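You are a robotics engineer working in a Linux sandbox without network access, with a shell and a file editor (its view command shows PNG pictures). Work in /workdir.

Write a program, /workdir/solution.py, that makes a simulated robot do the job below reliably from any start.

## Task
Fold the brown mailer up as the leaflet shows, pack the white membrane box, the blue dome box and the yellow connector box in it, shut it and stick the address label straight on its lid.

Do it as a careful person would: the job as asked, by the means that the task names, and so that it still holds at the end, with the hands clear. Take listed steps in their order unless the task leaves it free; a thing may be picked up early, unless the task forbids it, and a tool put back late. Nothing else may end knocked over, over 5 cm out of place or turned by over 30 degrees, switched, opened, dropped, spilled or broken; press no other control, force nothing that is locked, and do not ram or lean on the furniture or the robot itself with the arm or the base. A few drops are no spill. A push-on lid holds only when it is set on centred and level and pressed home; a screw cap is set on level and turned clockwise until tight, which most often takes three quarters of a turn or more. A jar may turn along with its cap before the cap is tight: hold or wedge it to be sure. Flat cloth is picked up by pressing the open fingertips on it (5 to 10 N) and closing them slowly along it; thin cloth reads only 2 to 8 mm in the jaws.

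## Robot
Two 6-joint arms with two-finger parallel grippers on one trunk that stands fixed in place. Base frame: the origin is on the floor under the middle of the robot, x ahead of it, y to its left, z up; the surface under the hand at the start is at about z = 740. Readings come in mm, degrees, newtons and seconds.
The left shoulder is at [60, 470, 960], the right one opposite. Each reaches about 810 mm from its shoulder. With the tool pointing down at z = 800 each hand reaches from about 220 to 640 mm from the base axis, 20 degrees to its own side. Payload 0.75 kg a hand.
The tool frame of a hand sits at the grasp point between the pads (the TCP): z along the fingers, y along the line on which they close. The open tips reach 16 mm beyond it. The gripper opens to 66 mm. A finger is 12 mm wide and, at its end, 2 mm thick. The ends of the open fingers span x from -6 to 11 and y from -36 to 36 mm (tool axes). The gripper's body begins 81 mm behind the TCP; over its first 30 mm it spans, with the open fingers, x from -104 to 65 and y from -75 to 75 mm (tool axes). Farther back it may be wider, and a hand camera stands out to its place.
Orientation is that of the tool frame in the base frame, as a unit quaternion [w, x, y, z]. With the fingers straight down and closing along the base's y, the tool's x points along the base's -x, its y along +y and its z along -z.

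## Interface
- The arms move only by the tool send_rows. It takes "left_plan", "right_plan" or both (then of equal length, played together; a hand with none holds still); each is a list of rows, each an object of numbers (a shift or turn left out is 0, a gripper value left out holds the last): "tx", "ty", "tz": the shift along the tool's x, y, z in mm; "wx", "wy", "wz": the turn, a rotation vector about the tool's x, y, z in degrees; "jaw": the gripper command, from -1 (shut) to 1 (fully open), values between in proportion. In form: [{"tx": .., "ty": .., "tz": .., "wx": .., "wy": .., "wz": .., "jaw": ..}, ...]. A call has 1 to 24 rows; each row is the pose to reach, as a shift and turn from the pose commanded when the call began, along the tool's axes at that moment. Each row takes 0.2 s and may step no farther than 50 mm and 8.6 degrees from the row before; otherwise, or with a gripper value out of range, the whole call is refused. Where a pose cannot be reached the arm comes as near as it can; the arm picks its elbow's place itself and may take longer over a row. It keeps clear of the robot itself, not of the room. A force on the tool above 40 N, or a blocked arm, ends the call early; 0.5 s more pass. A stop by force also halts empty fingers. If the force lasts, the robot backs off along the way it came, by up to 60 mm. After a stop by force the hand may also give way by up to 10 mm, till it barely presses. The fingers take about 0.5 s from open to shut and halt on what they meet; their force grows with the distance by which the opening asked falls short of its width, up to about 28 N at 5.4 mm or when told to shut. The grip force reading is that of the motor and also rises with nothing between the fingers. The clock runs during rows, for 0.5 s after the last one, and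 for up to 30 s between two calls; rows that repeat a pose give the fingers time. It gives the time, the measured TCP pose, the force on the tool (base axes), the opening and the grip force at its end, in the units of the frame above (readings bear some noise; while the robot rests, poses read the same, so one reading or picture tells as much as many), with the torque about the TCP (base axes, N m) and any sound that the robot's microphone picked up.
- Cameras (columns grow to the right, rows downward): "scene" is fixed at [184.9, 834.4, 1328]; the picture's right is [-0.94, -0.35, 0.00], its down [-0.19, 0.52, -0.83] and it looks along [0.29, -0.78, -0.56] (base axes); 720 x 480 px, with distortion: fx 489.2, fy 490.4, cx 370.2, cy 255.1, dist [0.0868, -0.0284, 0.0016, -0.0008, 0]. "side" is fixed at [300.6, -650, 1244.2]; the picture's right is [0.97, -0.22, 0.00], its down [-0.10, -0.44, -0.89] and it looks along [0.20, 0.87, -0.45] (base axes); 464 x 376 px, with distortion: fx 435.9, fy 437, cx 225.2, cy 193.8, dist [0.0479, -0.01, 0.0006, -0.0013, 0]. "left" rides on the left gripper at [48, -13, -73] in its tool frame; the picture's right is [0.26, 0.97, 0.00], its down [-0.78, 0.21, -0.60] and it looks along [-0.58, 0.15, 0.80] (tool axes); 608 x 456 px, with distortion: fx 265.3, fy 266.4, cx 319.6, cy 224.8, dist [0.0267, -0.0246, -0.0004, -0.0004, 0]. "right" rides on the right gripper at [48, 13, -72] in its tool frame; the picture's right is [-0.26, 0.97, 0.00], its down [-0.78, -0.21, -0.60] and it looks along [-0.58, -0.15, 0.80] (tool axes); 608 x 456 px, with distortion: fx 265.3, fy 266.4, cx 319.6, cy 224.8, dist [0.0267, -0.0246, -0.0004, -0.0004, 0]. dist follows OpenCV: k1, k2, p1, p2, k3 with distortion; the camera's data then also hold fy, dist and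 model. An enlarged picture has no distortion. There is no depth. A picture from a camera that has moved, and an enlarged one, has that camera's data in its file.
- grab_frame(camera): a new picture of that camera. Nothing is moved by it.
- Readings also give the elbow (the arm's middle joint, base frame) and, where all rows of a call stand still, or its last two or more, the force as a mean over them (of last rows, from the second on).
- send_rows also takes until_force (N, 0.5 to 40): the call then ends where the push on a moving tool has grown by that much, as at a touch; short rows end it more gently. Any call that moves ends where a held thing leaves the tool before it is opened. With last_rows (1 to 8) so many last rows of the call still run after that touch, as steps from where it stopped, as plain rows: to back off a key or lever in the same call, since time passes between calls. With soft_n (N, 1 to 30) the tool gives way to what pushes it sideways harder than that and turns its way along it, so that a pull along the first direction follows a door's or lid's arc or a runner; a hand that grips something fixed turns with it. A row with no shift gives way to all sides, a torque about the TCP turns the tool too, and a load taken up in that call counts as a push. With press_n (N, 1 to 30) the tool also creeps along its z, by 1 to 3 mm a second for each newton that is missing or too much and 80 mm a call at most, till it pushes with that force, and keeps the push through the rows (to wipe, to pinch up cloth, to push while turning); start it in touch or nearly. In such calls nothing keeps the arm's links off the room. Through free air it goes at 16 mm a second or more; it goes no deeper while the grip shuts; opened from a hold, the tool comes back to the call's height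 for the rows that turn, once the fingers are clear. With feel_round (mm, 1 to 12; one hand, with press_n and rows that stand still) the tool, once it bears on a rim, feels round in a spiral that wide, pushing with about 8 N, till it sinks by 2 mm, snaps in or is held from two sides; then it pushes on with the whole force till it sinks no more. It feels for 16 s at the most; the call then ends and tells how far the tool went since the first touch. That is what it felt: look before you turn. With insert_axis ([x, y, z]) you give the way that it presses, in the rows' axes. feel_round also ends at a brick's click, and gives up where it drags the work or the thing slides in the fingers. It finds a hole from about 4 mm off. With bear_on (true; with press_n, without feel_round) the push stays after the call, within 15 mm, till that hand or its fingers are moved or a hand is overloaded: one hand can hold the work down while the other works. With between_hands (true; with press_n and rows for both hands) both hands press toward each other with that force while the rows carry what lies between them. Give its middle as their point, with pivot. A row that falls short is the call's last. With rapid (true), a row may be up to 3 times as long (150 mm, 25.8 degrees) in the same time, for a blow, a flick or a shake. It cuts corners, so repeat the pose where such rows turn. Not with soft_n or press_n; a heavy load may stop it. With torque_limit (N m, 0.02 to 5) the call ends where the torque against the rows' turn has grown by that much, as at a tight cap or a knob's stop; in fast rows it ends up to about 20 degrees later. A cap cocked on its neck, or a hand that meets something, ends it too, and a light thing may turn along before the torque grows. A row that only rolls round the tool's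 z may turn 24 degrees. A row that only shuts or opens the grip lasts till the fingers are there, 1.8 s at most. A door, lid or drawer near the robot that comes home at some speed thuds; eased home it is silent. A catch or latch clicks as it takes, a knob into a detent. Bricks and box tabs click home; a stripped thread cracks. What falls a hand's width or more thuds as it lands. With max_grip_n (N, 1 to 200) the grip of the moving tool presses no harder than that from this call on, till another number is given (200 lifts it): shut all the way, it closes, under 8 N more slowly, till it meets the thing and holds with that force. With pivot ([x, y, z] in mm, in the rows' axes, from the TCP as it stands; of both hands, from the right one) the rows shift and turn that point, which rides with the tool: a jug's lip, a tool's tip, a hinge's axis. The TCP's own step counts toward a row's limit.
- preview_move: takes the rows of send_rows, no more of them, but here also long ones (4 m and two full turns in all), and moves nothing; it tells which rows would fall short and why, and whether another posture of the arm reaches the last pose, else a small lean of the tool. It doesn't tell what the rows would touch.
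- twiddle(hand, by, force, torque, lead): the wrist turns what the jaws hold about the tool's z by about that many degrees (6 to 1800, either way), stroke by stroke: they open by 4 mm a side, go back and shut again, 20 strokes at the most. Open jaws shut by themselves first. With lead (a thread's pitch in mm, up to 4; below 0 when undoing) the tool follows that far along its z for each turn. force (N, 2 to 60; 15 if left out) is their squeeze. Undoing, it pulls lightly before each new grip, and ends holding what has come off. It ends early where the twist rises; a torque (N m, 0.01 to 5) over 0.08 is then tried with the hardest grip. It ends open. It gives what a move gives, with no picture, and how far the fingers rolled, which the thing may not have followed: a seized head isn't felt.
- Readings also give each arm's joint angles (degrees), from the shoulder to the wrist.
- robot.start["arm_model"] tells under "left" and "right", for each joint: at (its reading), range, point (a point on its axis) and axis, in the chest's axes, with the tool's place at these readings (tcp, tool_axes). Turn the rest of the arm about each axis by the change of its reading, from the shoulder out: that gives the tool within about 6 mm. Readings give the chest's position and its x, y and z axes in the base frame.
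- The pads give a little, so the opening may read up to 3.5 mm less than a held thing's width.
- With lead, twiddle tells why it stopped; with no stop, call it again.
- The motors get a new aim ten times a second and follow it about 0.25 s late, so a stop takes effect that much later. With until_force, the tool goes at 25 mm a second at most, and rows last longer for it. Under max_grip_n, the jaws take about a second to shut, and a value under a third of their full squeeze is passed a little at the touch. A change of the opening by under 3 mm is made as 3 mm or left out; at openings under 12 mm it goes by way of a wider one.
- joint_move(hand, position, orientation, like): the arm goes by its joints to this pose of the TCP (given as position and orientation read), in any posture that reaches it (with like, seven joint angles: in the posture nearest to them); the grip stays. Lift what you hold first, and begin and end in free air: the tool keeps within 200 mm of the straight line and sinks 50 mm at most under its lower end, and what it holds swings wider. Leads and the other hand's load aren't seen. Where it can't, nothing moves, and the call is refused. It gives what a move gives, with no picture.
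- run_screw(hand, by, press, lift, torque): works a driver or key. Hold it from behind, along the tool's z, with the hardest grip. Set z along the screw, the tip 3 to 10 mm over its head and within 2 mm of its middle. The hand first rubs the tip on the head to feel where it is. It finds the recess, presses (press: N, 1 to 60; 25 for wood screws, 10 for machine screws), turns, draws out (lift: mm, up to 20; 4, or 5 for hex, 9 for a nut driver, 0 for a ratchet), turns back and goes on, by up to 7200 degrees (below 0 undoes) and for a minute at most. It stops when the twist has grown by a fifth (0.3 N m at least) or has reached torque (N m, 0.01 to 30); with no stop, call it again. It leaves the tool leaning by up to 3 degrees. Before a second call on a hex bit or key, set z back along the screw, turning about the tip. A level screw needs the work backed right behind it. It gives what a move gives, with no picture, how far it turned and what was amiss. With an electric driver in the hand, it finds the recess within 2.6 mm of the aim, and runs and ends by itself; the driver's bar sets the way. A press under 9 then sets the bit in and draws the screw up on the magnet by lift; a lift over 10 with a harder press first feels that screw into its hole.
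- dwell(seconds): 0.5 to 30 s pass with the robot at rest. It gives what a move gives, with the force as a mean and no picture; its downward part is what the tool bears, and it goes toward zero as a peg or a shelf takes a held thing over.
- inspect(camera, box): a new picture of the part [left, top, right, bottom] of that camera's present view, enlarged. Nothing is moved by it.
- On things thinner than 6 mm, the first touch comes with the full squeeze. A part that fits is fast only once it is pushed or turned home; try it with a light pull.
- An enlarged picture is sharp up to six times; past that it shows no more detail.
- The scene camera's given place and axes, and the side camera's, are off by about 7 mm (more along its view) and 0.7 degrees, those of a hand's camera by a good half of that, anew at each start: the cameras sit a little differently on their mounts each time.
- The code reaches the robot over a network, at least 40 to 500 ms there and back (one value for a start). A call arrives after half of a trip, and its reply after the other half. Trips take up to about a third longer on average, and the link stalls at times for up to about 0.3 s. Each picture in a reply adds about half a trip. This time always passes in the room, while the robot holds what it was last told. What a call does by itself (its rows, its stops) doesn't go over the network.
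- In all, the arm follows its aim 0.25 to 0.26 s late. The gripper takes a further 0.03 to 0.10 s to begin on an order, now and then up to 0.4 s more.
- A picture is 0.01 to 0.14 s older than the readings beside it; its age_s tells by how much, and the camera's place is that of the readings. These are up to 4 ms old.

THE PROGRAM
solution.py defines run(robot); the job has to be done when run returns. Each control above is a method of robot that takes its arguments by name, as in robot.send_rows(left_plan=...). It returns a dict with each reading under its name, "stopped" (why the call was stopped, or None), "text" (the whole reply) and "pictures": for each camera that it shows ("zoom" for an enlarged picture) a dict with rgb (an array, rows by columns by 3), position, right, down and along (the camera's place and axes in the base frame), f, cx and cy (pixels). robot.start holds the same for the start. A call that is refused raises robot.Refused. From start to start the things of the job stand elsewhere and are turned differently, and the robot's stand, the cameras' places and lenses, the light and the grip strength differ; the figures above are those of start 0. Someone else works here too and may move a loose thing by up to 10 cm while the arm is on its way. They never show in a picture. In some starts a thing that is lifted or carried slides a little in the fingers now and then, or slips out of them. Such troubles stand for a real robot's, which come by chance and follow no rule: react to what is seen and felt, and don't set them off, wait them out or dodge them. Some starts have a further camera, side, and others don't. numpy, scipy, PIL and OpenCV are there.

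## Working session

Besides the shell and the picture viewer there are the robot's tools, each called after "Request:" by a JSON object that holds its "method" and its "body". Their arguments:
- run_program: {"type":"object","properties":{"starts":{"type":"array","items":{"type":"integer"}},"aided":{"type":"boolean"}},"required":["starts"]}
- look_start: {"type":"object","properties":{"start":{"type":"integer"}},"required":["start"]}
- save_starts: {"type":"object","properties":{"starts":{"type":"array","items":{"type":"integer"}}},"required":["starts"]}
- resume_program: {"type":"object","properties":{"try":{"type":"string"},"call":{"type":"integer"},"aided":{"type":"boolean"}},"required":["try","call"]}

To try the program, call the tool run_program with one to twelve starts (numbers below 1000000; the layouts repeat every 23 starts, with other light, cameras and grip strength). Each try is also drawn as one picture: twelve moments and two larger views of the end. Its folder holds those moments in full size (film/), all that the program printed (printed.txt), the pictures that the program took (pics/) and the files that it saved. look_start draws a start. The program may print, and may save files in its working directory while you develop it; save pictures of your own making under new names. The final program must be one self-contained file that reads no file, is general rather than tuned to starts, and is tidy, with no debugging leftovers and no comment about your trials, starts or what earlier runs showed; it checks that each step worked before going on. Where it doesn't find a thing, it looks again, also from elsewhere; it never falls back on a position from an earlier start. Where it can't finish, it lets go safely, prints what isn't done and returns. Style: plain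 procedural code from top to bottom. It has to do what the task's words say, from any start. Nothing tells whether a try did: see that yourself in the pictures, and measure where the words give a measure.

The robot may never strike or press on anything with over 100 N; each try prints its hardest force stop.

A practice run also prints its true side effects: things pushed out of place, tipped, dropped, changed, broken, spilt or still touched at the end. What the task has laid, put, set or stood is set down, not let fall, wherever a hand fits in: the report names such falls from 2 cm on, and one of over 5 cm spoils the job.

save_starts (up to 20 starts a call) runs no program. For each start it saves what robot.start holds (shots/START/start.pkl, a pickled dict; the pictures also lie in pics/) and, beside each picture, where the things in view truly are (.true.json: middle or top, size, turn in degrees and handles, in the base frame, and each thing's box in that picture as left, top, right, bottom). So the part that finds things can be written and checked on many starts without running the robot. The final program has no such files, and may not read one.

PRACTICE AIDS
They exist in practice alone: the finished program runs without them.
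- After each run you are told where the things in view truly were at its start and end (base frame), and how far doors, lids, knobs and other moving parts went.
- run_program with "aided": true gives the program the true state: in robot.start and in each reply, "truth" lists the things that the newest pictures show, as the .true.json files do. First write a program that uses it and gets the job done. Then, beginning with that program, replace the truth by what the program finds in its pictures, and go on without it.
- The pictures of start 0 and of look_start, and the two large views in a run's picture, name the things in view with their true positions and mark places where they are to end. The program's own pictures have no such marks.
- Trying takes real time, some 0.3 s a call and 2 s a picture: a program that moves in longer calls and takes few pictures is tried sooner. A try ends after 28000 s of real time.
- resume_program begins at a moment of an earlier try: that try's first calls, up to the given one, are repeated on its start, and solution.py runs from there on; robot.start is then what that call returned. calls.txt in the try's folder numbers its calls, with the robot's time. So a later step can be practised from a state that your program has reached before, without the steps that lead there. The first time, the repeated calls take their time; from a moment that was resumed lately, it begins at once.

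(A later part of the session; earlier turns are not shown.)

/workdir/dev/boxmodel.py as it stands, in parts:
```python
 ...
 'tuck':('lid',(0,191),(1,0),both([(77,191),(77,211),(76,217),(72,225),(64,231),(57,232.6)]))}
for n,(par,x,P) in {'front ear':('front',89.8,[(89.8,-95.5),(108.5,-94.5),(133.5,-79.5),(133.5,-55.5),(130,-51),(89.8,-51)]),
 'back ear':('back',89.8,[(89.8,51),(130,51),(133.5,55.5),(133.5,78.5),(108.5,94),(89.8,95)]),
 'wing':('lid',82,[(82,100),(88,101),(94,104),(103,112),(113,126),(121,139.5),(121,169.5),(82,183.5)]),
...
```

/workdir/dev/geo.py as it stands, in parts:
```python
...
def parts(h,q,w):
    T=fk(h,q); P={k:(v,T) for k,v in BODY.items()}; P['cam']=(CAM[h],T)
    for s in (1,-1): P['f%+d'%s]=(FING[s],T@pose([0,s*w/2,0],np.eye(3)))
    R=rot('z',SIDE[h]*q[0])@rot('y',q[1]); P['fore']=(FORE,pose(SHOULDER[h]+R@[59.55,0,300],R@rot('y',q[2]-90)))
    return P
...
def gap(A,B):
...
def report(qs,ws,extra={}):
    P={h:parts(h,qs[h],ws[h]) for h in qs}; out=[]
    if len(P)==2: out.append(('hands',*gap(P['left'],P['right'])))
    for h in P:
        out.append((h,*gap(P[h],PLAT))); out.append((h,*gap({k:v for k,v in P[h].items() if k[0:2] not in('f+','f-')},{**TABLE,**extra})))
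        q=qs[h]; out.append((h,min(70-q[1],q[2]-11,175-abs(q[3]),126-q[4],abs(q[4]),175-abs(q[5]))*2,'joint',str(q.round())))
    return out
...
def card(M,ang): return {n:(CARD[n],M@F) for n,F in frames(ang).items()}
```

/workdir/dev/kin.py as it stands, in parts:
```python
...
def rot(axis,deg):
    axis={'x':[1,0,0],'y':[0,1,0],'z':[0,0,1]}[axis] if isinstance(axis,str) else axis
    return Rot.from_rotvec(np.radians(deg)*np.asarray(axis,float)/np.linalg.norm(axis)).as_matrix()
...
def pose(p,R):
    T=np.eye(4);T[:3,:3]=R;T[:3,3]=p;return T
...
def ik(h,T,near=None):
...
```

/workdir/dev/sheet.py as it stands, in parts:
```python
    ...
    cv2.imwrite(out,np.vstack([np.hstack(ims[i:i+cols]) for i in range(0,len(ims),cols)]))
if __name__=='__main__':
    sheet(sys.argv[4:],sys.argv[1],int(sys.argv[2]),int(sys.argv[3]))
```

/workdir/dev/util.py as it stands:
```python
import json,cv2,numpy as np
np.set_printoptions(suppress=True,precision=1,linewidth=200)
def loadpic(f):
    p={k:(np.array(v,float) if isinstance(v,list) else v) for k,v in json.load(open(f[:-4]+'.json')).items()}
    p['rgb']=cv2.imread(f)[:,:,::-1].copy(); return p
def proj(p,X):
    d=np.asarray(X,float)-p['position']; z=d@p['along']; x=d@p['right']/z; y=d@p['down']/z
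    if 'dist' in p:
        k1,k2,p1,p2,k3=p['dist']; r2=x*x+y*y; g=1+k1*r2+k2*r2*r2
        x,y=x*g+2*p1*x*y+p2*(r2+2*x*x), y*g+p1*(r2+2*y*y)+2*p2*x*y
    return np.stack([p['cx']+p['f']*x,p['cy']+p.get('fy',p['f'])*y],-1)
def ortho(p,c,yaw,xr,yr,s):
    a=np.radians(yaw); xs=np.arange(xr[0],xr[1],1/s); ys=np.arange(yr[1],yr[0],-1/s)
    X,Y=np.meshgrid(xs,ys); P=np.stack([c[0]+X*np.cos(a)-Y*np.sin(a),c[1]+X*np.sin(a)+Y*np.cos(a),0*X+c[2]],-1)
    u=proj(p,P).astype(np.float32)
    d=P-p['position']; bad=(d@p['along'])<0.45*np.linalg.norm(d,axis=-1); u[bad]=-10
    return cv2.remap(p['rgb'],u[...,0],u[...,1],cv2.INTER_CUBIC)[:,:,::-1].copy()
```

```bash
cd /workdir
cat >> dev/kin.py <<'E'
def unit(v): return np.asarray(v,float)/np.linalg.norm(v)
def at(h,p,body,jaw,side=0):
    "mailer-frame pose, written for the right hand and mirrored for the left"
    z=-unit(body); y=unit(jaw-z*(z@jaw)); T=pose(np.array(p,float)-side*y,np.c_[np.cross(y,z),y,z])
    return T if h=='right' else np.diag([-1,1,1,1])@T@np.diag([1,-1,1,1])
def cs(a): return np.cos(np.radians(a))
def sn(a): return np.sin(np.radians(a))
def sph(az,tilt): return np.array([cs(az)*sn(tilt),sn(az)*sn(tilt),cs(tilt)])
E
cat > dev/design.py <<'E'
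from geo import *
np.set_printoptions(suppress=True,precision=0,linewidth=200)
def backp(h,a,x=92,e=5,w=30,r=105): return at(h,(x,48.5+r*cs(a)+1.5*sn(a),1.5+r*sn(a)-1.5*cs(a)),(cs(e),0,sn(e)),(0,-sn(a),cs(a)),-w/2)
def frontp(h,a,r=38,x=35): return at(h,(x,-48.5-r*cs(a)-1.5*sn(a),1.5+r*sn(a)-1.5*cs(a)),(.35,-sn(30),cs(30)),(0,-cs(30),-sn(30)),15)
def earp(h,sy,a,r=32,az=None):
    az=np.interp(a,[0,120],[0,-25]) if sy>0 else -25
    return at(h,(89.8+r*cs(a)+4*sn(a),sy*(48.5-r*sn(a)+4*cs(a)),22),sph(az,42),(sn(az),-cs(az),0))
def outerp(h,a,r=72): return at(h,(93.2+r*cs(a),0,3+r*sn(a)),(np.interp(a,[0,90],[1,.4]),-.3,1),(1,0,0))
def innerp(h,a,w,r=28): return at(h,(89-r*sn(a),0,49+r*cs(a)),(np.interp(a,[0,90],[.4,0]),-.3,1),(1,0,0),-w/2)
def holdp(h,x,y,az,tilt,jaz): return at(h,(x,y,6),sph(az,tilt),(sn(az),-cs(az),0))
def stages(h):
    F={'left inner':20,'right inner':20}; U={**F,'back':92,'front':92}; E={**U,h+' back ear':88,h+' front ear':88}
    return {'back':[(backp(h,a),30,{**F,'front':30,'back':a}) for a in (35,60,90,110,132)],
     'front':[(frontp(h,a),30,{**F,'back':95,'front':a}) for a in (25,60,90,110,132)],
     'ears':[(earp(h,s,a),0,{**U,h+(' back ear' if s>0 else ' front ear'):a}) for s in (1,-1) for a in (-20,30,80,120)],
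     'side':[(outerp(h,a),0,{**E,h+' outer':a}) for a in (0,45,90)]+[(innerp(h,a,w),w,{**E,h+' outer':90,h+' top':a/2,h+' inner':a/2}) for a,w in ((45,0),(90,40),(135,36),(175,10))]}
def check(M,T,w,ang,fingers=()):
    q={h:ik(h,M@T[h]@pose([-4,0,-16.5],np.eye(3))) for h in T}; C=card(M,ang); out=report(q,w,C)
    for h in fingers: out.append((h,*gap({k:v for k,v in parts(h,q[h],w[h]).items() if k[:2] in('f+','f-')},{k:v for k,v in C.items() if k!='base' and not (k.endswith('outer') and not ang.get(k))})))
    return min(out,key=lambda o:o[1]),q
if __name__=='__main__':
  for X0 in (355,390):
    M=pose([X0,0,740],rot('z',-90))
    for n,st in stages('right').items():
        print(X0,n,*['%.0f %s-%s j6=%.0f|'%(o[1],o[2],o[3],q['right'][5]) for T,w,a in st for o,q in [check(M,{'right':T},{'right':w},a)]])
  M=pose([365,0,740],rot('z',-90))
  for n,st in stages('right').items():
    res=[]
    for c in itertools.product((40,55,70),(-25,-12,0,12),(0,-20,-40,-60),(35,45),(30,)):
        worst=(0,1e9)
        for T,w,a in st[::-2]:
            o,_=check(M,{'right':T,'left':holdp('left',*c)},{'right':w,'left':c[4]},a,['left'])
            if o[1]<worst[1]: worst=o
            if o[1]<2: break
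        res.append((round(worst[1]),c,worst[0],worst[2:]))
    for r in sorted(res,key=lambda r:-r[0])[:4]: print(n,r)
E
cd dev; time python3 design.py
```

```text
355 back 10 rail-table j6=-91| 30 cam-right inner j6=-120| 27 cam-right inner j6=-158| -2 joint-[ 29.  42. 121. 116.  77. 176.] j6=176| -0 cam-right inner j6=147|
355 front -8 rail-platform j6=42| 8 rail-platform j6=32| 25 rail-platform j6=26| 25 rail-lid j6=23| 16 rail-right wing j6=22|
355 ears 26 rail-right wing j6=-119| 27 rail-right wing j6=-126| 19 d405-tuck j6=-134| 6 d405-tuck j6=-141| 12 joint-[  52.   25.  135.  158.   23. -169.] j6=-169| 25 joint-[  48.   26.  132.  148.   22. -163.] j6=-163| 25 cam-right inner j6=-157| 19 rail-right wing j6=-156|
355 side 6 rail-table j6=84| 32 joint-[ 41.  20. 128. 101.  16. 119.] j6=119| 38 joint-[  52.   21.  113.    1.   19. -132.] j6=-132| 10 cam-tuck j6=-114| 7 cam-tuck j6=-107| 8 cam-right wing j6=-106| 7 cam-right wing j6=-105|
390 back 10 rail-table j6=-84| 30 cam-right inner j6=-114| 27 cam-right inner j6=-152| -8 joint-[  26.   44.  113.  113.   75. -179.] j6=-179| -0 cam-right inner j6=152|
390 front 27 rail-platform j6=34| 39 joint-[ 65.  32. 107. -60.  19.  24.] j6=24| 34 rail-right wing j6=16| 25 rail-lid j6=13| 16 rail-right wing j6=11|
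390 ears 26 rail-right wing j6=-113| 27 rail-right wing j6=-119| 19 d405-tuck j6=-123| 6 d405-tuck j6=-126| 29 joint-[  47.   27.  131.  145.   21. -161.] j6=-161| 36 cam-right inner j6=-153| 25 cam-right inner j6=-145| 19 rail-right wing j6=-142|
390 side 6 rail-table j6=92| 35 joint-[ 37.  23. 122.  87.  18. 131.] j6=131| 42 rail-tuck j6=-140| 10 cam-tuck j6=-120| 7 cam-tuck j6=-112| 8 cam-right wing j6=-111| 7 cam-right wing j6=-111|
back (0, (70, -25, -60, 45, 30), 'right', ('cam', 'right inner'))
back (-1, (55, -25, -60, 45, 30), 'left', ('d405', 'tuck'))
back (-1, (70, -25, -40, 45, 30), 'left', ('f+1', 'left wing'))
back (-1, (70, -12, -60, 45, 30), 'left', ('rail', 'left wing'))
front (-2, (70, -12, -20, 35, 30), 'left', ('f-1', 'front'))
front (-2, (70, -12, -20, 45, 30), 'left', ('f-1', 'front'))
front (-3, (40, -25, -60, 35, 30), 'left', ('f+1', 'front'))
front (-3, (40, -12, -20, 45, 30), 'left', ('f-1', 'front'))
ears (-1, (70, 12, -20, 45, 30), 'left', ('f-1', 'left front ear'))
ears (-2, (70, -25, -40, 45, 30), 'left', ('f-1', 'front'))
ears (-3, (40, -25, -20, 45, 30), 'left', ('f-1', 'front'))
ears (-3, (40, -25, -40, 45, 30), 'left', ('f+1', 'left front ear'))
side (-1, (70, 12, -20, 45, 30), 'left', ('f-1', 'left front ear'))
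side (-2, (70, -25, -40, 45, 30), 'left', ('f-1', 'front'))
side (-3, (40, -25, -20, 45, 30), 'left', ('f-1', 'front'))
side (-3, (40, -25, -40, 45, 30), 'left', ('f+1', 'left front ear'))
real	0m4.416s
user	0m4.500s
sys	0m0.051s
```

```bash
cd /workdir; ls; ls dev; ls runs | tail -30
```

```text
dev
pics
runs
shots
solution.py
start0
tmp
__pycache__
arm.py
boxmodel.py
design.py
dry.py
flatfit.py
geo.py
kin.py
lab.py
last.sh
sheet.py
steps.py
truths.py
util.py
003_start0
004_start1
005_start14
006_start12
006_start14
006_start18
007_start12
008_start12
009_start12
010_start12
011_start12
012_start12
013_start12
014_start12
015_start12
016_start12
017_start12
018_start12
019_start12
020_start12
021_start12
022_start12
023_start12
024_start12
```

```bash
cd /workdir/dev; cat kin.py arm.py lab.py steps.py
```

```text
import numpy as np
from scipy.spatial.transform import Rotation as Rot
SHOULDER={'left':np.array([60.,470,960]),'right':np.array([60.,-470,960])}
SIDE={'left':-1,'right':1}
def rot(axis,deg):
    axis={'x':[1,0,0],'y':[0,1,0],'z':[0,0,1]}[axis] if isinstance(axis,str) else axis
    return Rot.from_rotvec(np.radians(deg)*np.asarray(axis,float)/np.linalg.norm(axis)).as_matrix()
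def rv(R): return Rot.from_matrix(R).as_rotvec(degrees=True)
def unrv(v): return Rot.from_rotvec(v,degrees=True).as_matrix()
def pose(p,R):
    T=np.eye(4);T[:3,:3]=R;T[:3,3]=p;return T
TOOL0=rot('y',90)
UP=np.hypot(59.55,300); UA=np.degrees(np.arctan2(59.55,300))
def fk(h,q):
    s=SIDE[h]; R=rot('z',s*q[0])@rot('y',q[1]); p=SHOULDER[h]+R@[59.55,0,300]
    R=R@rot('y',q[2]-90); p=p+R@[300,0,0]
    R=R@rot('x',s*q[3])@rot('y',q[4])@rot('x',s*q[5])
    return pose(p+R@[199.8,0,0],R@TOOL0)
def ik(h,T,near=None):
    s=SIDE[h]; w=T[:3,3]-199.8*T[:3,2]-SHOULDER[h]
    a=np.degrees(np.arctan2(w[1],w[0])); d=min(np.linalg.norm(w),UP+300-1e-6)
    lean=np.degrees(np.arctan2(np.hypot(w[0],w[1]),w[2]))
    q1=lean-np.degrees(np.arccos((UP*UP+d*d-9e4)/(2*UP*d)))-UA
    q2=180-np.degrees(np.arccos((UP*UP+9e4-d*d)/(600*UP)))+UA
    W=(rot('z',a)@rot('y',q1+q2-90)).T@T[:3,:3]@TOOL0.T
    e=Rot.from_matrix(W).as_euler('XYX',degrees=True)
    q=np.array([s*a,q1,q2,s*e[0],e[1],s*e[2]])
    if near is not None:
        for i in (3,5): q[i]=near[i]+(q[i]-near[i]+180)%360-180
    return q
def read(r,h):
    o=r[h+'_orientation']; return pose(r[h+'_position'],Rot.from_quat([*o[1:],o[0]]).as_matrix())
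def joints(r,h): return np.delete(np.array(r[h+'_joint angles']),2)
def down(spin=0,tilt=0,az=0):
    "fingers down, turned by spin about the vertical, then leant so that they point toward az"
    return rot([np.sin(np.radians(az)),-np.cos(np.radians(az)),0],tilt)@rot('z',spin)@rot('y',180)
def quat(R):
    q=Rot.from_matrix(R).as_quat(); return [float(v) for v in (q[3],*q[:3])]
def mix(A,B,f):
    return pose(A[:3,3]+f*(B[:3,3]-A[:3,3]),A[:3,:3]@unrv(f*rv(A[:3,:3].T@B[:3,:3])))
def row(C,T,jaw=None):
    D=np.linalg.inv(C)@T
    r=dict(zip(('tx','ty','tz','wx','wy','wz'),map(float,[*D[:3,3],*rv(D[:3,:3])])))
    if jaw is not None: r['jaw']=float(jaw)
    return r
def unit(v): return np.asarray(v,float)/np.linalg.norm(v)
def at(h,p,body,jaw,side=0):
    "mailer-frame pose, written for the right hand and mirrored for the left"
    z=-unit(body); y=unit(jaw-z*(z@jaw)); T=pose(np.array(p,float)-side*y,np.c_[np.cross(y,z),y,z])
    return T if h=='right' else np.diag([-1,1,1,1])@T@np.diag([1,-1,1,1])
def cs(a): return np.cos(np.radians(a))
def sn(a): return np.sin(np.radians(a))
def sph(az,tilt): return np.array([cs(az)*sn(tilt),sn(az)*sn(tilt),cs(tilt)])
from kin import *
HANDS=('left','right')
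TIP=pose([4,0,16.5],np.eye(3)); UNTIP=np.linalg.inv(TIP)
DRAG=np.array([.12,.75,.52,.25,.3,.15])
S={'off':{h:np.zeros(6) for h in HANDS},'cmd':{},'goal':{},'way':{h:np.zeros(6) for h in HANDS},'bias':{h:np.zeros(6) for h in HANDS},'sounds':[],'push':{h:np.zeros(3) for h in HANDS}}
STIFF=np.array([43,265,227,78,37,10.4])
def sag(q):
    u,f=np.sin(np.radians(q[1]+UA)),np.sin(np.radians(q[1]+q[2]))
    return np.array([0,.75*u+.55*f,.6*f,0,0,0])
def lever(h,q):
    p=(fk(h,q)@TIP)[:3,3]
    return np.array([(fk(h,q+d)@TIP)[:3,3]-p for d in np.eye(6)*.01])/np.radians(10)
def tip(h):
    q=joints(S['r'],h); F=fk(h,q)
    T=fk(h,q+S['off'][h]); T[:3,3]+=np.array(S['r'][h+'_position'])-F[:3,3]
    return T@TIP
def jump(h,T):
    C=fk(h,ik(h,T@UNTIP)-S['off'][h]-sag(ik(h,T@UNTIP)))
    S['r']=S['robot'].joint_move(hand=h,position=list(C[:3,3]),orientation=quat(C[:3,:3]))
    S['cmd'][h]=C; S['goal'][h]=T
def span(A,B,speed,turn):
    return max(np.linalg.norm(B[:3,3]-A[:3,3])/speed,np.linalg.norm(rv(A[:3,:3].T@B[:3,:3]))/turn)
def play(paths,jaws={},push={},**kw):
    n=max(len(p) for p in paths.values()); cmds={}
    for h,path in paths.items():
        path=path+[path[-1]]*(n-len(path)); q=joints(S['r'],h); cmds[h]=[]; way=S['way'][h]
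        F0=S['push'][h]; F1=S['push'][h]=np.array(push.get(h,F0),float)
        for k,T in enumerate(path):
            qn=ik(h,T@UNTIP,q)-S['off'][h]
            way=np.clip(way+(qn-q)/.12,-1,1); q=qn
            cmds[h].append(fk(h,q-sag(q)+DRAG*way+np.degrees(lever(h,q)@(F0+(F1-F0)*(k+1)/n)/STIFF)))
        S['way'][h]=way; S['goal'][h]=path[-1]
    was={h:S['r'][h+'_gripper_width'] for h in HANDS}
    for i in range(0,n,24):
        plans={}; far=False
        for h in cmds:
            part=cmds[h][i:i+24]
            plans[h+'_plan']=[row(S['cmd'][h],C,np.interp(i+k+1,[0,n],[was[h],jaws[h]])/33-1 if h in jaws else None) for k,C in enumerate(part)]
            far|=max(span(A,B,49,8.5) for A,B in zip([S['cmd'][h]]+part,part))>1
            S['cmd'][h]=part[-1]
        S['r']=S['robot'].send_rows(**plans,**kw,**({'rapid':True} if far else {}))
        S['moved']=list(cmds); hook()
        if S['r']['stopped'] or any('out of reach' in k for k in S['r']): raise RuntimeError('stop')
def hook(): pass
def move(speed=200,turn=60,jaws={},push={},kw={},**goals):
    goals={h:[S['goal'][h]]+(list(g) if isinstance(g,list) else [g]) for h,g in goals.items()}
    times={h:np.cumsum([0]+[span(A,B,speed,turn)+1e-6 for A,B in zip(g,g[1:])]) for h,g in goals.items()}
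    n=int(np.ceil(max(t[-1] for t in times.values())/.2)); paths={}
    for h,g in goals.items():
        at=np.interp(np.arange(1,n+1)/n*times[h][-1],times[h],np.arange(len(g)))
        paths[h]=[mix(g[min(int(a),len(g)-2)],g[min(int(a),len(g)-2)+1],a-min(int(a),len(g)-2)) for a in at]
    play(paths,jaws,push,**kw)
import arm,pickle,time
from arm import *
from util import proj
np.set_printoptions(suppress=True,precision=1,linewidth=220,floatmode='fixed')
OUT=open('out.txt','w'); KEEP=open('states.pkl','wb')
def log(*a): print(*a,file=OUT,flush=True)
def thing(n): 
    for t in S['r']['truth']:
        if t['name']==n: return t
def trueM():
    m=thing('brown mailer'); return pose([*m['centre'][:2],740],rot('z',m['yaw']))
def angles():
    A={''.join(w[0] for w in t['name'].split()[2:]):t['now'] for t in S['r']['truth'] if 'now' in t}; old=S.setdefault('seen',{})
    new={k:v for k,v in A.items() if abs(v-old.get(k,0))>1.2}; old.update(new)
    return ' '.join(sorted('%s=%.0f'%kv for kv in new.items()))
def lowtip(h,T=None):
    T=tip(h) if T is None else T; y=T[:3,1]; w=S['r'][h+'_gripper_width']/2
    return T[:3,3]-np.sign(y[2])*y*w*(abs(y[2])>.2)
def state(tag=''):
    import traceback
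    r=S['r']; m=thing('brown mailer'); I=np.linalg.inv(S['M']); ln=[f.lineno for f in traceback.extract_stack() if 'solution' in f.filename]
    extra=[f'{k}: {str(v)[:90]}' for k,v in r.items() if not k.startswith(('left_','right_','chest','left joints','right joints','stops so')) and k not in('t','text','pictures','truth','arm_model') and v]
    f=lambda v:','.join('%.0f'%x for x in v)
    ms=m and f([*m['centre'],m['yaw'],m['tilt']])
    if not S.get('quiet') or extra: log(ln[-1] if ln else '',tag,*[f"{h[0]}{','.join(S.get('fmt','%.0f')%x for x in (I@[*lowtip(h),1])[:3])} e{f((I@tip(h))[:3,3]-(I@S['goal'][h])[:3,3])} w{r[h+'_gripper_width']:.0f}/{r.get(h+'_grip_force',0):.0f} F{f(r.get(h+'_contact_force',[0])[-1:])}" for h in S.get('moved',HANDS)],ms if ms!=S.get('ms') else '',angles(),*extra)
    if not S.get('quiet'): S['ms']=ms
    pickle.dump((r['t'],{k:v for k,v in S.items() if k not in('robot','r','cams')}),KEEP); KEEP.flush()
def zoom(cam,X,w):
    p=S['cams'][cam]; u=proj(p,X); H,W=p['rgb'].shape[:2]; k=w*p['f']/np.linalg.norm(X-p['position'])
    r=S['robot'].inspect(camera=cam,box=[max(0,int(u[0]-k)),max(0,int(u[1]-k*H/W)),min(W,int(u[0]+k)),min(H,int(u[1]+k*H/W))])
    S['r']['truth']=r['truth']
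def W(x,y,z): return (S['M']@[x,y,z,1])[:3]
def P(x,y,z,spin=0,tilt=0,az=0,fy=0):
    R=S['M'][:3,:3]@down(spin,tilt,az); return pose(W(x,y,z)-fy*R[:,1],R)
OFFS={12:{'left':[0.23,-0.21,0.01,-0.18,0.48,3.49],'right':[1.44,0.20,-0.29,-2.36,-1.22,-2.68]}}
def begin(robot,s):
    S['robot']=robot;S['r']=robot.start;S['cams']=pickle.load(open(f'/workdir/shots/{s}/start.pkl','rb'))['pictures']
    S['off']={h:np.array(v) for h,v in OFFS[s].items()}; S['M']=trueM()
    for h in HANDS: jump(h,tip(h))
    arm.hook=state
def V(x,y,z): return S['M'][:3,:3]@[x,y,z]
def cs(a): return np.cos(np.radians(a))
def sn(a): return np.sin(np.radians(a))
def Q(x,y,z,az,tilt,w=66,flip=1,lean=0):
    "jaws in the plane of the lean; place of the lower finger's inner tip edge"
    R=S['M'][:3,:3]@down(az+90*flip,tilt,az)@rot('y',-lean); return pose(W(x,y,z)-flip*w/2*R[:,1],R)
def dwell(t):
    S['r']=S['robot'].dwell(seconds=t); state('dwell')
def hzoom(h,box=(100,120,540,450)):
    S['robot'].inspect(camera=h,box=list(box))
def resume(robot,run):
    S['robot']=robot;S['r']=robot.start;S['cams']=pickle.load(open(f'/workdir/shots/{run.split("start")[1]}/start.pkl','rb'))['pictures']
    f=open(f'/workdir/runs/{run}/states.pkl','rb'); A=[]
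    while f.peek(1): A.append(pickle.load(f))
    t,st=min(A,key=lambda a:abs(a[0]-robot.start['t'])); S.update(st); log('resumed',t,robot.start['t']); arm.hook=state
def safe(f):
    def run(robot):
        try: f(robot)
        except Exception as e:
            import traceback; log('EXC',traceback.format_exc().split('\n')[-4:][0] if not isinstance(e,RuntimeError) else '',repr(e)[:300])
    return run
from lab import *
def lift(h,x,y,az,r,flip,lean,top=42,N=10,Pz=20,Fi=1):
    d=min(62-r,14); x-=d*cs(az); y-=d*sn(az); w=d+r+4
    A=lambda z,t,w:Q(x,y,z+5*abs(sn(lean)),az,t,w,flip,lean)
    for k in range(3):
        S['quiet']=1
        move(**{h:[A(70,-3,w),A(12,-3,w)]},jaws={h:w},kw={'max_grip_n':N})
        move(**{h:A(2,-3,w)},speed=25)
        play({h:[A(2,-3,w)]*2},push={h:[0,0,-Pz]})
        play({h:[A(2,-3,w-3)]*2},jaws={h:r-12},push={h:V(-Fi*cs(az),-Fi*sn(az),-Pz)})
        S['quiet']=0
        move(**{h:[A(2+2*sn(t),t,d*cs(t)+np.sqrt(r*r-(d*sn(t))**2)) for t in (top/3,top*2/3,top)]},turn=30)
        ok=S['r'][h+'_gripper_width']>r-6 or 'right_grip_force' not in S['r']
        play({h:[A(4,top,w-8),A(9,top,w-8)]},jaws={h:66},push={h:[0,0,0]})
        move(**{h:[A(35,top,66),A(80,0,66)]})
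        S['M']=trueM()
        if ok: break
def hold(h,x,y,tilt=45,az=0,H=15,w=50):
    s=SIDE[h]; L=lambda z:P(s*x,y,z,90+s*(90-az),tilt,90+s*(90-az))
    move(**{h:[L(70),L(12)]},jaws={h:w})
    move(**{h:L(5)},speed=20); S['goal'][h]=tip(h); move(**{h:tip(h)},push={h:[0,0,-H]})
    S['M']=trueM()
def unhold(h):
    T=S['goal'][h]; play({h:[pose([0,0,z],np.eye(3))@T for z in (2,8)]},push={h:[0,0,0]})
    move(**{h:pose([0,0,70],np.eye(3))@T})
class quiet:
    def __enter__(s): S['quiet']=1
    def __exit__(s,*a): S['quiet']=0
```

```bash
cd /workdir/dev; cat boxmodel.py geo.py design.py dry.py last.sh; cat ../solution.py
```

```text
from kin import *
def mirror(P): return [(-x,y) for x,y in P[::-1]]
def both(P): return P+mirror(P)
PANELS={'base':(None,None,None,both([(93.2,-48.5),(93.2,48.5)])),
 'front':('base',(0,-48.5),(-1,0),both([(89.8,-97.5),(89.8,-48.5)])),
 'back':('base',(0,48.5),(1,0),both([(89.8,48.5),(89.8,97.5)])),
 'lid':('back',(0,97.5),(1,0),both([(82,97.5),(82,191)])),
 'tuck':('lid',(0,191),(1,0),both([(77,191),(77,211),(76,217),(72,225),(64,231),(57,232.6)]))}
for n,(par,x,P) in {'front ear':('front',89.8,[(89.8,-95.5),(108.5,-94.5),(133.5,-79.5),(133.5,-55.5),(130,-51),(89.8,-51)]),
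 'back ear':('back',89.8,[(89.8,51),(130,51),(133.5,55.5),(133.5,78.5),(108.5,94),(89.8,95)]),
 'wing':('lid',82,[(82,100),(88,101),(94,104),(103,112),(113,126),(121,139.5),(121,169.5),(82,183.5)]),
 'outer':('base',93.2,[(93.2,-49.7),(142.2,-49.7),(142.2,49.7),(93.2,49.7)]),
 'top':('outer',142.2,[(142.2,-45.7),(149,-45.7),(149,45.7),(142.2,45.7)]),
 'inner':('top',149,[(149,-45.7),(195,-42.7),(195,42.7),(149,45.7)])}.items():
    for h,s in SIDE.items():
        PANELS[h+' '+n]=(par if par in PANELS else h+' '+par,(s*x,0),(0,-s),P if s>0 else mirror(P))
def frames(ang):
    F={'base':pose([0,0,1.5],np.eye(3))}
    for n,(par,p,a,_) in PANELS.items():
        if par:
            R=rot([*a,0],ang.get(n,0)); p=np.array([*p,0.]); F[n]=F[par]@pose(p-R@p,R)
    return F
"offline clearance model"
from kin import *
from scipy.spatial import ConvexHull
import itertools
def box(x,y,z): return np.array(list(itertools.product(x,y,z)),float)
def hull(V,step=8):
    H=ConvexHull(V); pts=[]
    for s in H.simplices:
        a,b,c=V[s]; n=int(max(np.linalg.norm(a-b),np.linalg.norm(a-c),np.linalg.norm(b-c))/step)+1
        pts+=[a+(b-a)*i/n+(c-a)*j/n for i in range(n+1) for j in range(n+1-i)]
    pts=np.array(pts); _,i=np.unique(np.round(pts/step*1.3),axis=0,return_index=True)
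    return dict(V=V,eq=np.unique(H.equations.round(5),axis=0),pts=np.r_[V,pts[i]],tri=H.simplices)
FING={s:hull(np.r_[box((-1,9),(0,2*s),(16.5,)),box((-20,29),(3*s,27*s),(-50,)),box((-18,18),(5*s,27*s),(-72,))],5) for s in (1,-1)}
BODY={'rail':hull(np.r_[box((-25,20),(-75,75),(-72,-96)),box((35,),(-20,20),(-92,-96))]),'motor':hull(box((-38,18),(-17,17),(-96,-132))),
 'd405':hull(np.r_[box((-105,),(-23,23),(-95,)),box((-114,),(-23,23),(-117,)),box((-70,),(-23,23),(-135,)),box((-40,),(-15,15),(-112,-132))]),'wrist':hull(box((-32,28),(-30,30),(-132,-222)),12)}
CAM={h:hull(box((47,67),(s*3,s*23),(-72,-94))) for h,s in SIDE.items()}
FORE=hull(box((0,320),(-32,32),(-22,22)),20)
def parts(h,q,w):
    T=fk(h,q); P={k:(v,T) for k,v in BODY.items()}; P['cam']=(CAM[h],T)
    for s in (1,-1): P['f%+d'%s]=(FING[s],T@pose([0,s*w/2,0],np.eye(3)))
    R=rot('z',SIDE[h]*q[0])@rot('y',q[1]); P['fore']=(FORE,pose(SHOULDER[h]+R@[59.55,0,300],R@rot('y',q[2]-90)))
    return P
def d1(a,b):
    D=np.linalg.inv(b[1])@a[1]; p=a[0]['pts']@D[:3,:3].T+D[:3,3]; e=b[0]['eq']
    return (p@e[:,:3].T+e[:,3]).max(1).min()
def gap(A,B):
    best=(1e9,'','')
    for n,a in A.items():
        ca=a[1][:3,:3]@a[0]['V'].mean(0)+a[1][:3,3]; ra=np.linalg.norm(a[0]['V']-a[0]['V'].mean(0),axis=1).max()
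        for m,b in B.items():
            cb=b[1][:3,:3]@b[0]['V'].mean(0)+b[1][:3,3]; rb=np.linalg.norm(b[0]['V']-b[0]['V'].mean(0),axis=1).max()
            if np.linalg.norm(ca-cb)-ra-rb>min(best[0],60): continue
            d=d1(a,b) if rb>300 else min(d1(a,b),d1(b,a))
            if d<best[0]: best=(d,n,m)
    return best
PLAT={'platform':(hull(box((-300,170),(-600,600),(795,833)),400),np.eye(4))}
TABLE={'table':(hull(box((200,900),(-600,600),(700,740)),400),np.eye(4))}
def report(qs,ws,extra={}):
    P={h:parts(h,qs[h],ws[h]) for h in qs}; out=[]
    if len(P)==2: out.append(('hands',*gap(P['left'],P['right'])))
    for h in P:
        out.append((h,*gap(P[h],PLAT))); out.append((h,*gap({k:v for k,v in P[h].items() if k[0:2] not in('f+','f-')},{**TABLE,**extra})))
        q=qs[h]; out.append((h,min(70-q[1],q[2]-11,175-abs(q[3]),126-q[4],abs(q[4]),175-abs(q[5]))*2,'joint',str(q.round())))
    return out
from boxmodel import PANELS,frames
CARD={n:hull(np.array([(x,y,z) for x,y in v[3] for z in (-1.5,1.5)]),10) for n,v in PANELS.items()}
def card(M,ang): return {n:(CARD[n],M@F) for n,F in frames(ang).items()}
from geo import *
np.set_printoptions(suppress=True,precision=0,linewidth=200)
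def backp(h,a,x=92,e=5,w=30,r=105): return at(h,(x,48.5+r*cs(a)+1.5*sn(a),1.5+r*sn(a)-1.5*cs(a)),(cs(e),0,sn(e)),(0,-sn(a),cs(a)),-w/2)
def frontp(h,a,r=38,x=35): return at(h,(x,-48.5-r*cs(a)-1.5*sn(a),1.5+r*sn(a)-1.5*cs(a)),(.35,-sn(30),cs(30)),(0,-cs(30),-sn(30)),15)
def earp(h,sy,a,r=32,az=None):
    az=np.interp(a,[0,120],[0,-25]) if sy>0 else -25
    return at(h,(89.8+r*cs(a)+4*sn(a),sy*(48.5-r*sn(a)+4*cs(a)),22),sph(az,42),(sn(az),-cs(az),0))
def outerp(h,a,r=72): return at(h,(93.2+r*cs(a),0,3+r*sn(a)),(np.interp(a,[0,90],[1,.4]),-.3,1),(1,0,0))
def innerp(h,a,w,r=28): return at(h,(89-r*sn(a),0,49+r*cs(a)),(np.interp(a,[0,90],[.4,0]),-.3,1),(1,0,0),-w/2)
def holdp(h,x,y,az,tilt,jaz): return at(h,(x,y,6),sph(az,tilt),(sn(az),-cs(az),0))
def stages(h):
    F={'left inner':20,'right inner':20}; U={**F,'back':92,'front':92}; E={**U,h+' back ear':88,h+' front ear':88}
    return {'back':[(backp(h,a),30,{**F,'front':30,'back':a}) for a in (35,60,90,110,132)],
     'front':[(frontp(h,a),30,{**F,'back':95,'front':a}) for a in (25,60,90,110,132)],
     'ears':[(earp(h,s,a),0,{**U,h+(' back ear' if s>0 else ' front ear'):a}) for s in (1,-1) for a in (-20,30,80,120)],
     'side':[(outerp(h,a),0,{**E,h+' outer':a}) for a in (0,45,90)]+[(innerp(h,a,w),w,{**E,h+' outer':90,h+' top':a/2,h+' inner':a/2}) for a,w in ((45,0),(90,40),(135,36),(175,10))]}
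def check(M,T,w,ang,fingers=()):
    q={h:ik(h,M@T[h]@pose([-4,0,-16.5],np.eye(3))) for h in T}; C=card(M,ang); out=report(q,w,C)
    for h in fingers: out.append((h,*gap({k:v for k,v in parts(h,q[h],w[h]).items() if k[:2] in('f+','f-')},{k:v for k,v in C.items() if k!='base' and not (k.endswith('outer') and not ang.get(k))})))
    return min(out,key=lambda o:o[1]),q
if __name__=='__main__':
  for X0 in (355,390):
    M=pose([X0,0,740],rot('z',-90))
    for n,st in stages('right').items():
        print(X0,n,*['%.0f %s-%s j6=%.0f|'%(o[1],o[2],o[3],q['right'][5]) for T,w,a in st for o,q in [check(M,{'right':T},{'right':w},a)]])
  M=pose([365,0,740],rot('z',-90))
  for n,st in stages('right').items():
    res=[]
    for c in itertools.product((40,55,70),(-25,-12,0,12),(0,-20,-40,-60),(35,45),(30,)):
        worst=(0,1e9)
        for T,w,a in st[::-2]:
            o,_=check(M,{'right':T,'left':holdp('left',*c)},{'right':w,'left':c[4]},a,['left'])
            if o[1]<worst[1]: worst=o
            if o[1]<2: break
        res.append((round(worst[1]),c,worst[0],worst[2:]))
    for r in sorted(res,key=lambda r:-r[0])[:4]: print(n,r)
"dry run of solution.py on a perfect robot: clearances and limits only"
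import sys,os,pickle
sys.path[:0]=['/workdir/dev','/workdir']; os.chdir('/workdir/tmp')
from geo import *
import truths
s=int(sys.argv[1])
class Fake:
    def __init__(self):
        self.start=pickle.load(open(f'/workdir/shots/{s}/start.pkl','rb')); self.start['truth']=list(truths.truth(s).values())
        self.q={h:joints(self.start,h) for h in SIDE}; self.c={h:fk(h,self.q[h]) for h in SIDE}; self.w={h:66 for h in SIDE}; self.t=0;self.n=0
    def rep(self):
        r={'t':self.t,'truth':self.start['truth'],'stopped':None,'text':''}
        for h in SIDE:
            r[h+'_joint angles']=list(np.insert(self.q[h],2,0)); r[h+'_position']=fk(h,self.q[h])[:3,3]; r[h+'_gripper_width']=self.w[h]
        return r
    def check(self,W):
        import traceback
        ln=[f.lineno for f in traceback.extract_stack() if 'solution' in f.filename]
        bad=[f'{w[0]} {w[2]}-{w[3]} {w[1]:.0f}' for w in W.values() if w[1]<15]
        if bad: print('line',ln,*bad,sep=' | ')
    def joint_move(self,hand,position,orientation,**k):
        self.c[hand]=read({'h_position':position,'h_orientation':orientation},'h'); self.q[hand]=ik(hand,self.c[hand]); self.t+=2; return self.rep()
    def send_rows(self,**k):
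        import arm
        H=[h for h in SIDE if h+'_plan' in k]; c0=dict(self.c); W={}; n=len(k[H[0]+'_plan'])
        for i in range(n):
            for h in H:
                r=k[h+'_plan'][i]; self.c[h]=c0[h]@pose([r['tx'],r['ty'],r['tz']],unrv([r['wx'],r['wy'],r['wz']]))
                q=ik(h,self.c[h],self.q[h]); q=q+arm.sag(q)-np.degrees(arm.lever(h,q)@arm.S['push'][h]/arm.STIFF); self.q[h]=np.clip(self.q[h],q-arm.DRAG,q+arm.DRAG)
                if 'jaw' in r: self.w[h]=33*(r['jaw']+1)
            if (n-1-i)%2==0:
              for j,w in enumerate(report({h:self.q[h]+arm.S['off'][h] for h in SIDE},self.w,card(arm.S['M'],arm.S.get('ang',{})))):
                if j not in W or w[1]<W[j][1]: W[j]=w
        self.check(W); self.t+=.2*n+.6; return self.rep()
    def inspect(self,**k): return self.rep()
    def grab_frame(self,**k): return self.rep()
    def dwell(self,seconds): self.t+=seconds; return self.rep()
import solution
f=Fake(); solution.run(f); print('time',round(f.t))
d=$(ls -d /workdir/runs/*/ | tail -1); cd $d; tail -n ${1:-100} out.txt | cut -c1-220
f=$(ls pics/*.png | grep -v 000_ | tail -${4:-12}); [ -n "$f" ] && python3 /workdir/dev/sheet.py /workdir/tmp/a.png ${2:-3} ${3:-450} $f
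import sys
sys.path.insert(0,'/workdir/dev')
from steps import *
def lift(h,x,y,az,r,flip,lean,top=36,N=15,Pz=21,Fi=1):
    d=min(62-r,16); x-=d*cs(az); y-=d*sn(az); w=d+r+4
    A=lambda z,t,w:Q(x,y,z+5*abs(sn(lean)),az,t,w,flip,lean)
    for k in range(2):
        S['quiet']=1
        move(**{h:[A(70,-3,w),A(12,-3,w)]},jaws={h:w},kw={'max_grip_n':N})
        move(**{h:A(2,-3,w)},speed=25)
        play({h:[A(2,-3,w)]*2},push={h:[0,0,-Pz]})
        S['quiet']=0
        play({h:[A(2,-3,w-3)]*2},jaws={h:r-10},push={h:V(-Fi*cs(az),-Fi*sn(az),-Pz)})
        for t in (1,5,9,13,17,22,28,top):
            move(**{h:A(2+2*sn(t),t,d*cs(t)+np.sqrt(r*r-(d*sn(t))**2))},turn=12)
            if t==5: hzoom(h)
            ok=S['r'][h+'_gripper_width']>r-6 or 'right_grip_force' not in S['r']
            if not ok: break
        S['quiet']=1
        play({h:[A(4,t,w-8),A(9,t,w-8)]},jaws={h:66},push={h:[0,0,0]}); S['quiet']=0
        move(**{h:[A(35,t,66),A(80,0,66)]})
        S['M']=trueM()
        if ok: break
@safe
def run(robot):
    begin(robot,12); a=S['ang']={}
    move(left=P(-250,0,150,90),right=P(150,0,150,90))
    lift('right',97,48.5,90,46.5,1,0)
    lift('right',50,-48.5,-90,49,-1,15)
```

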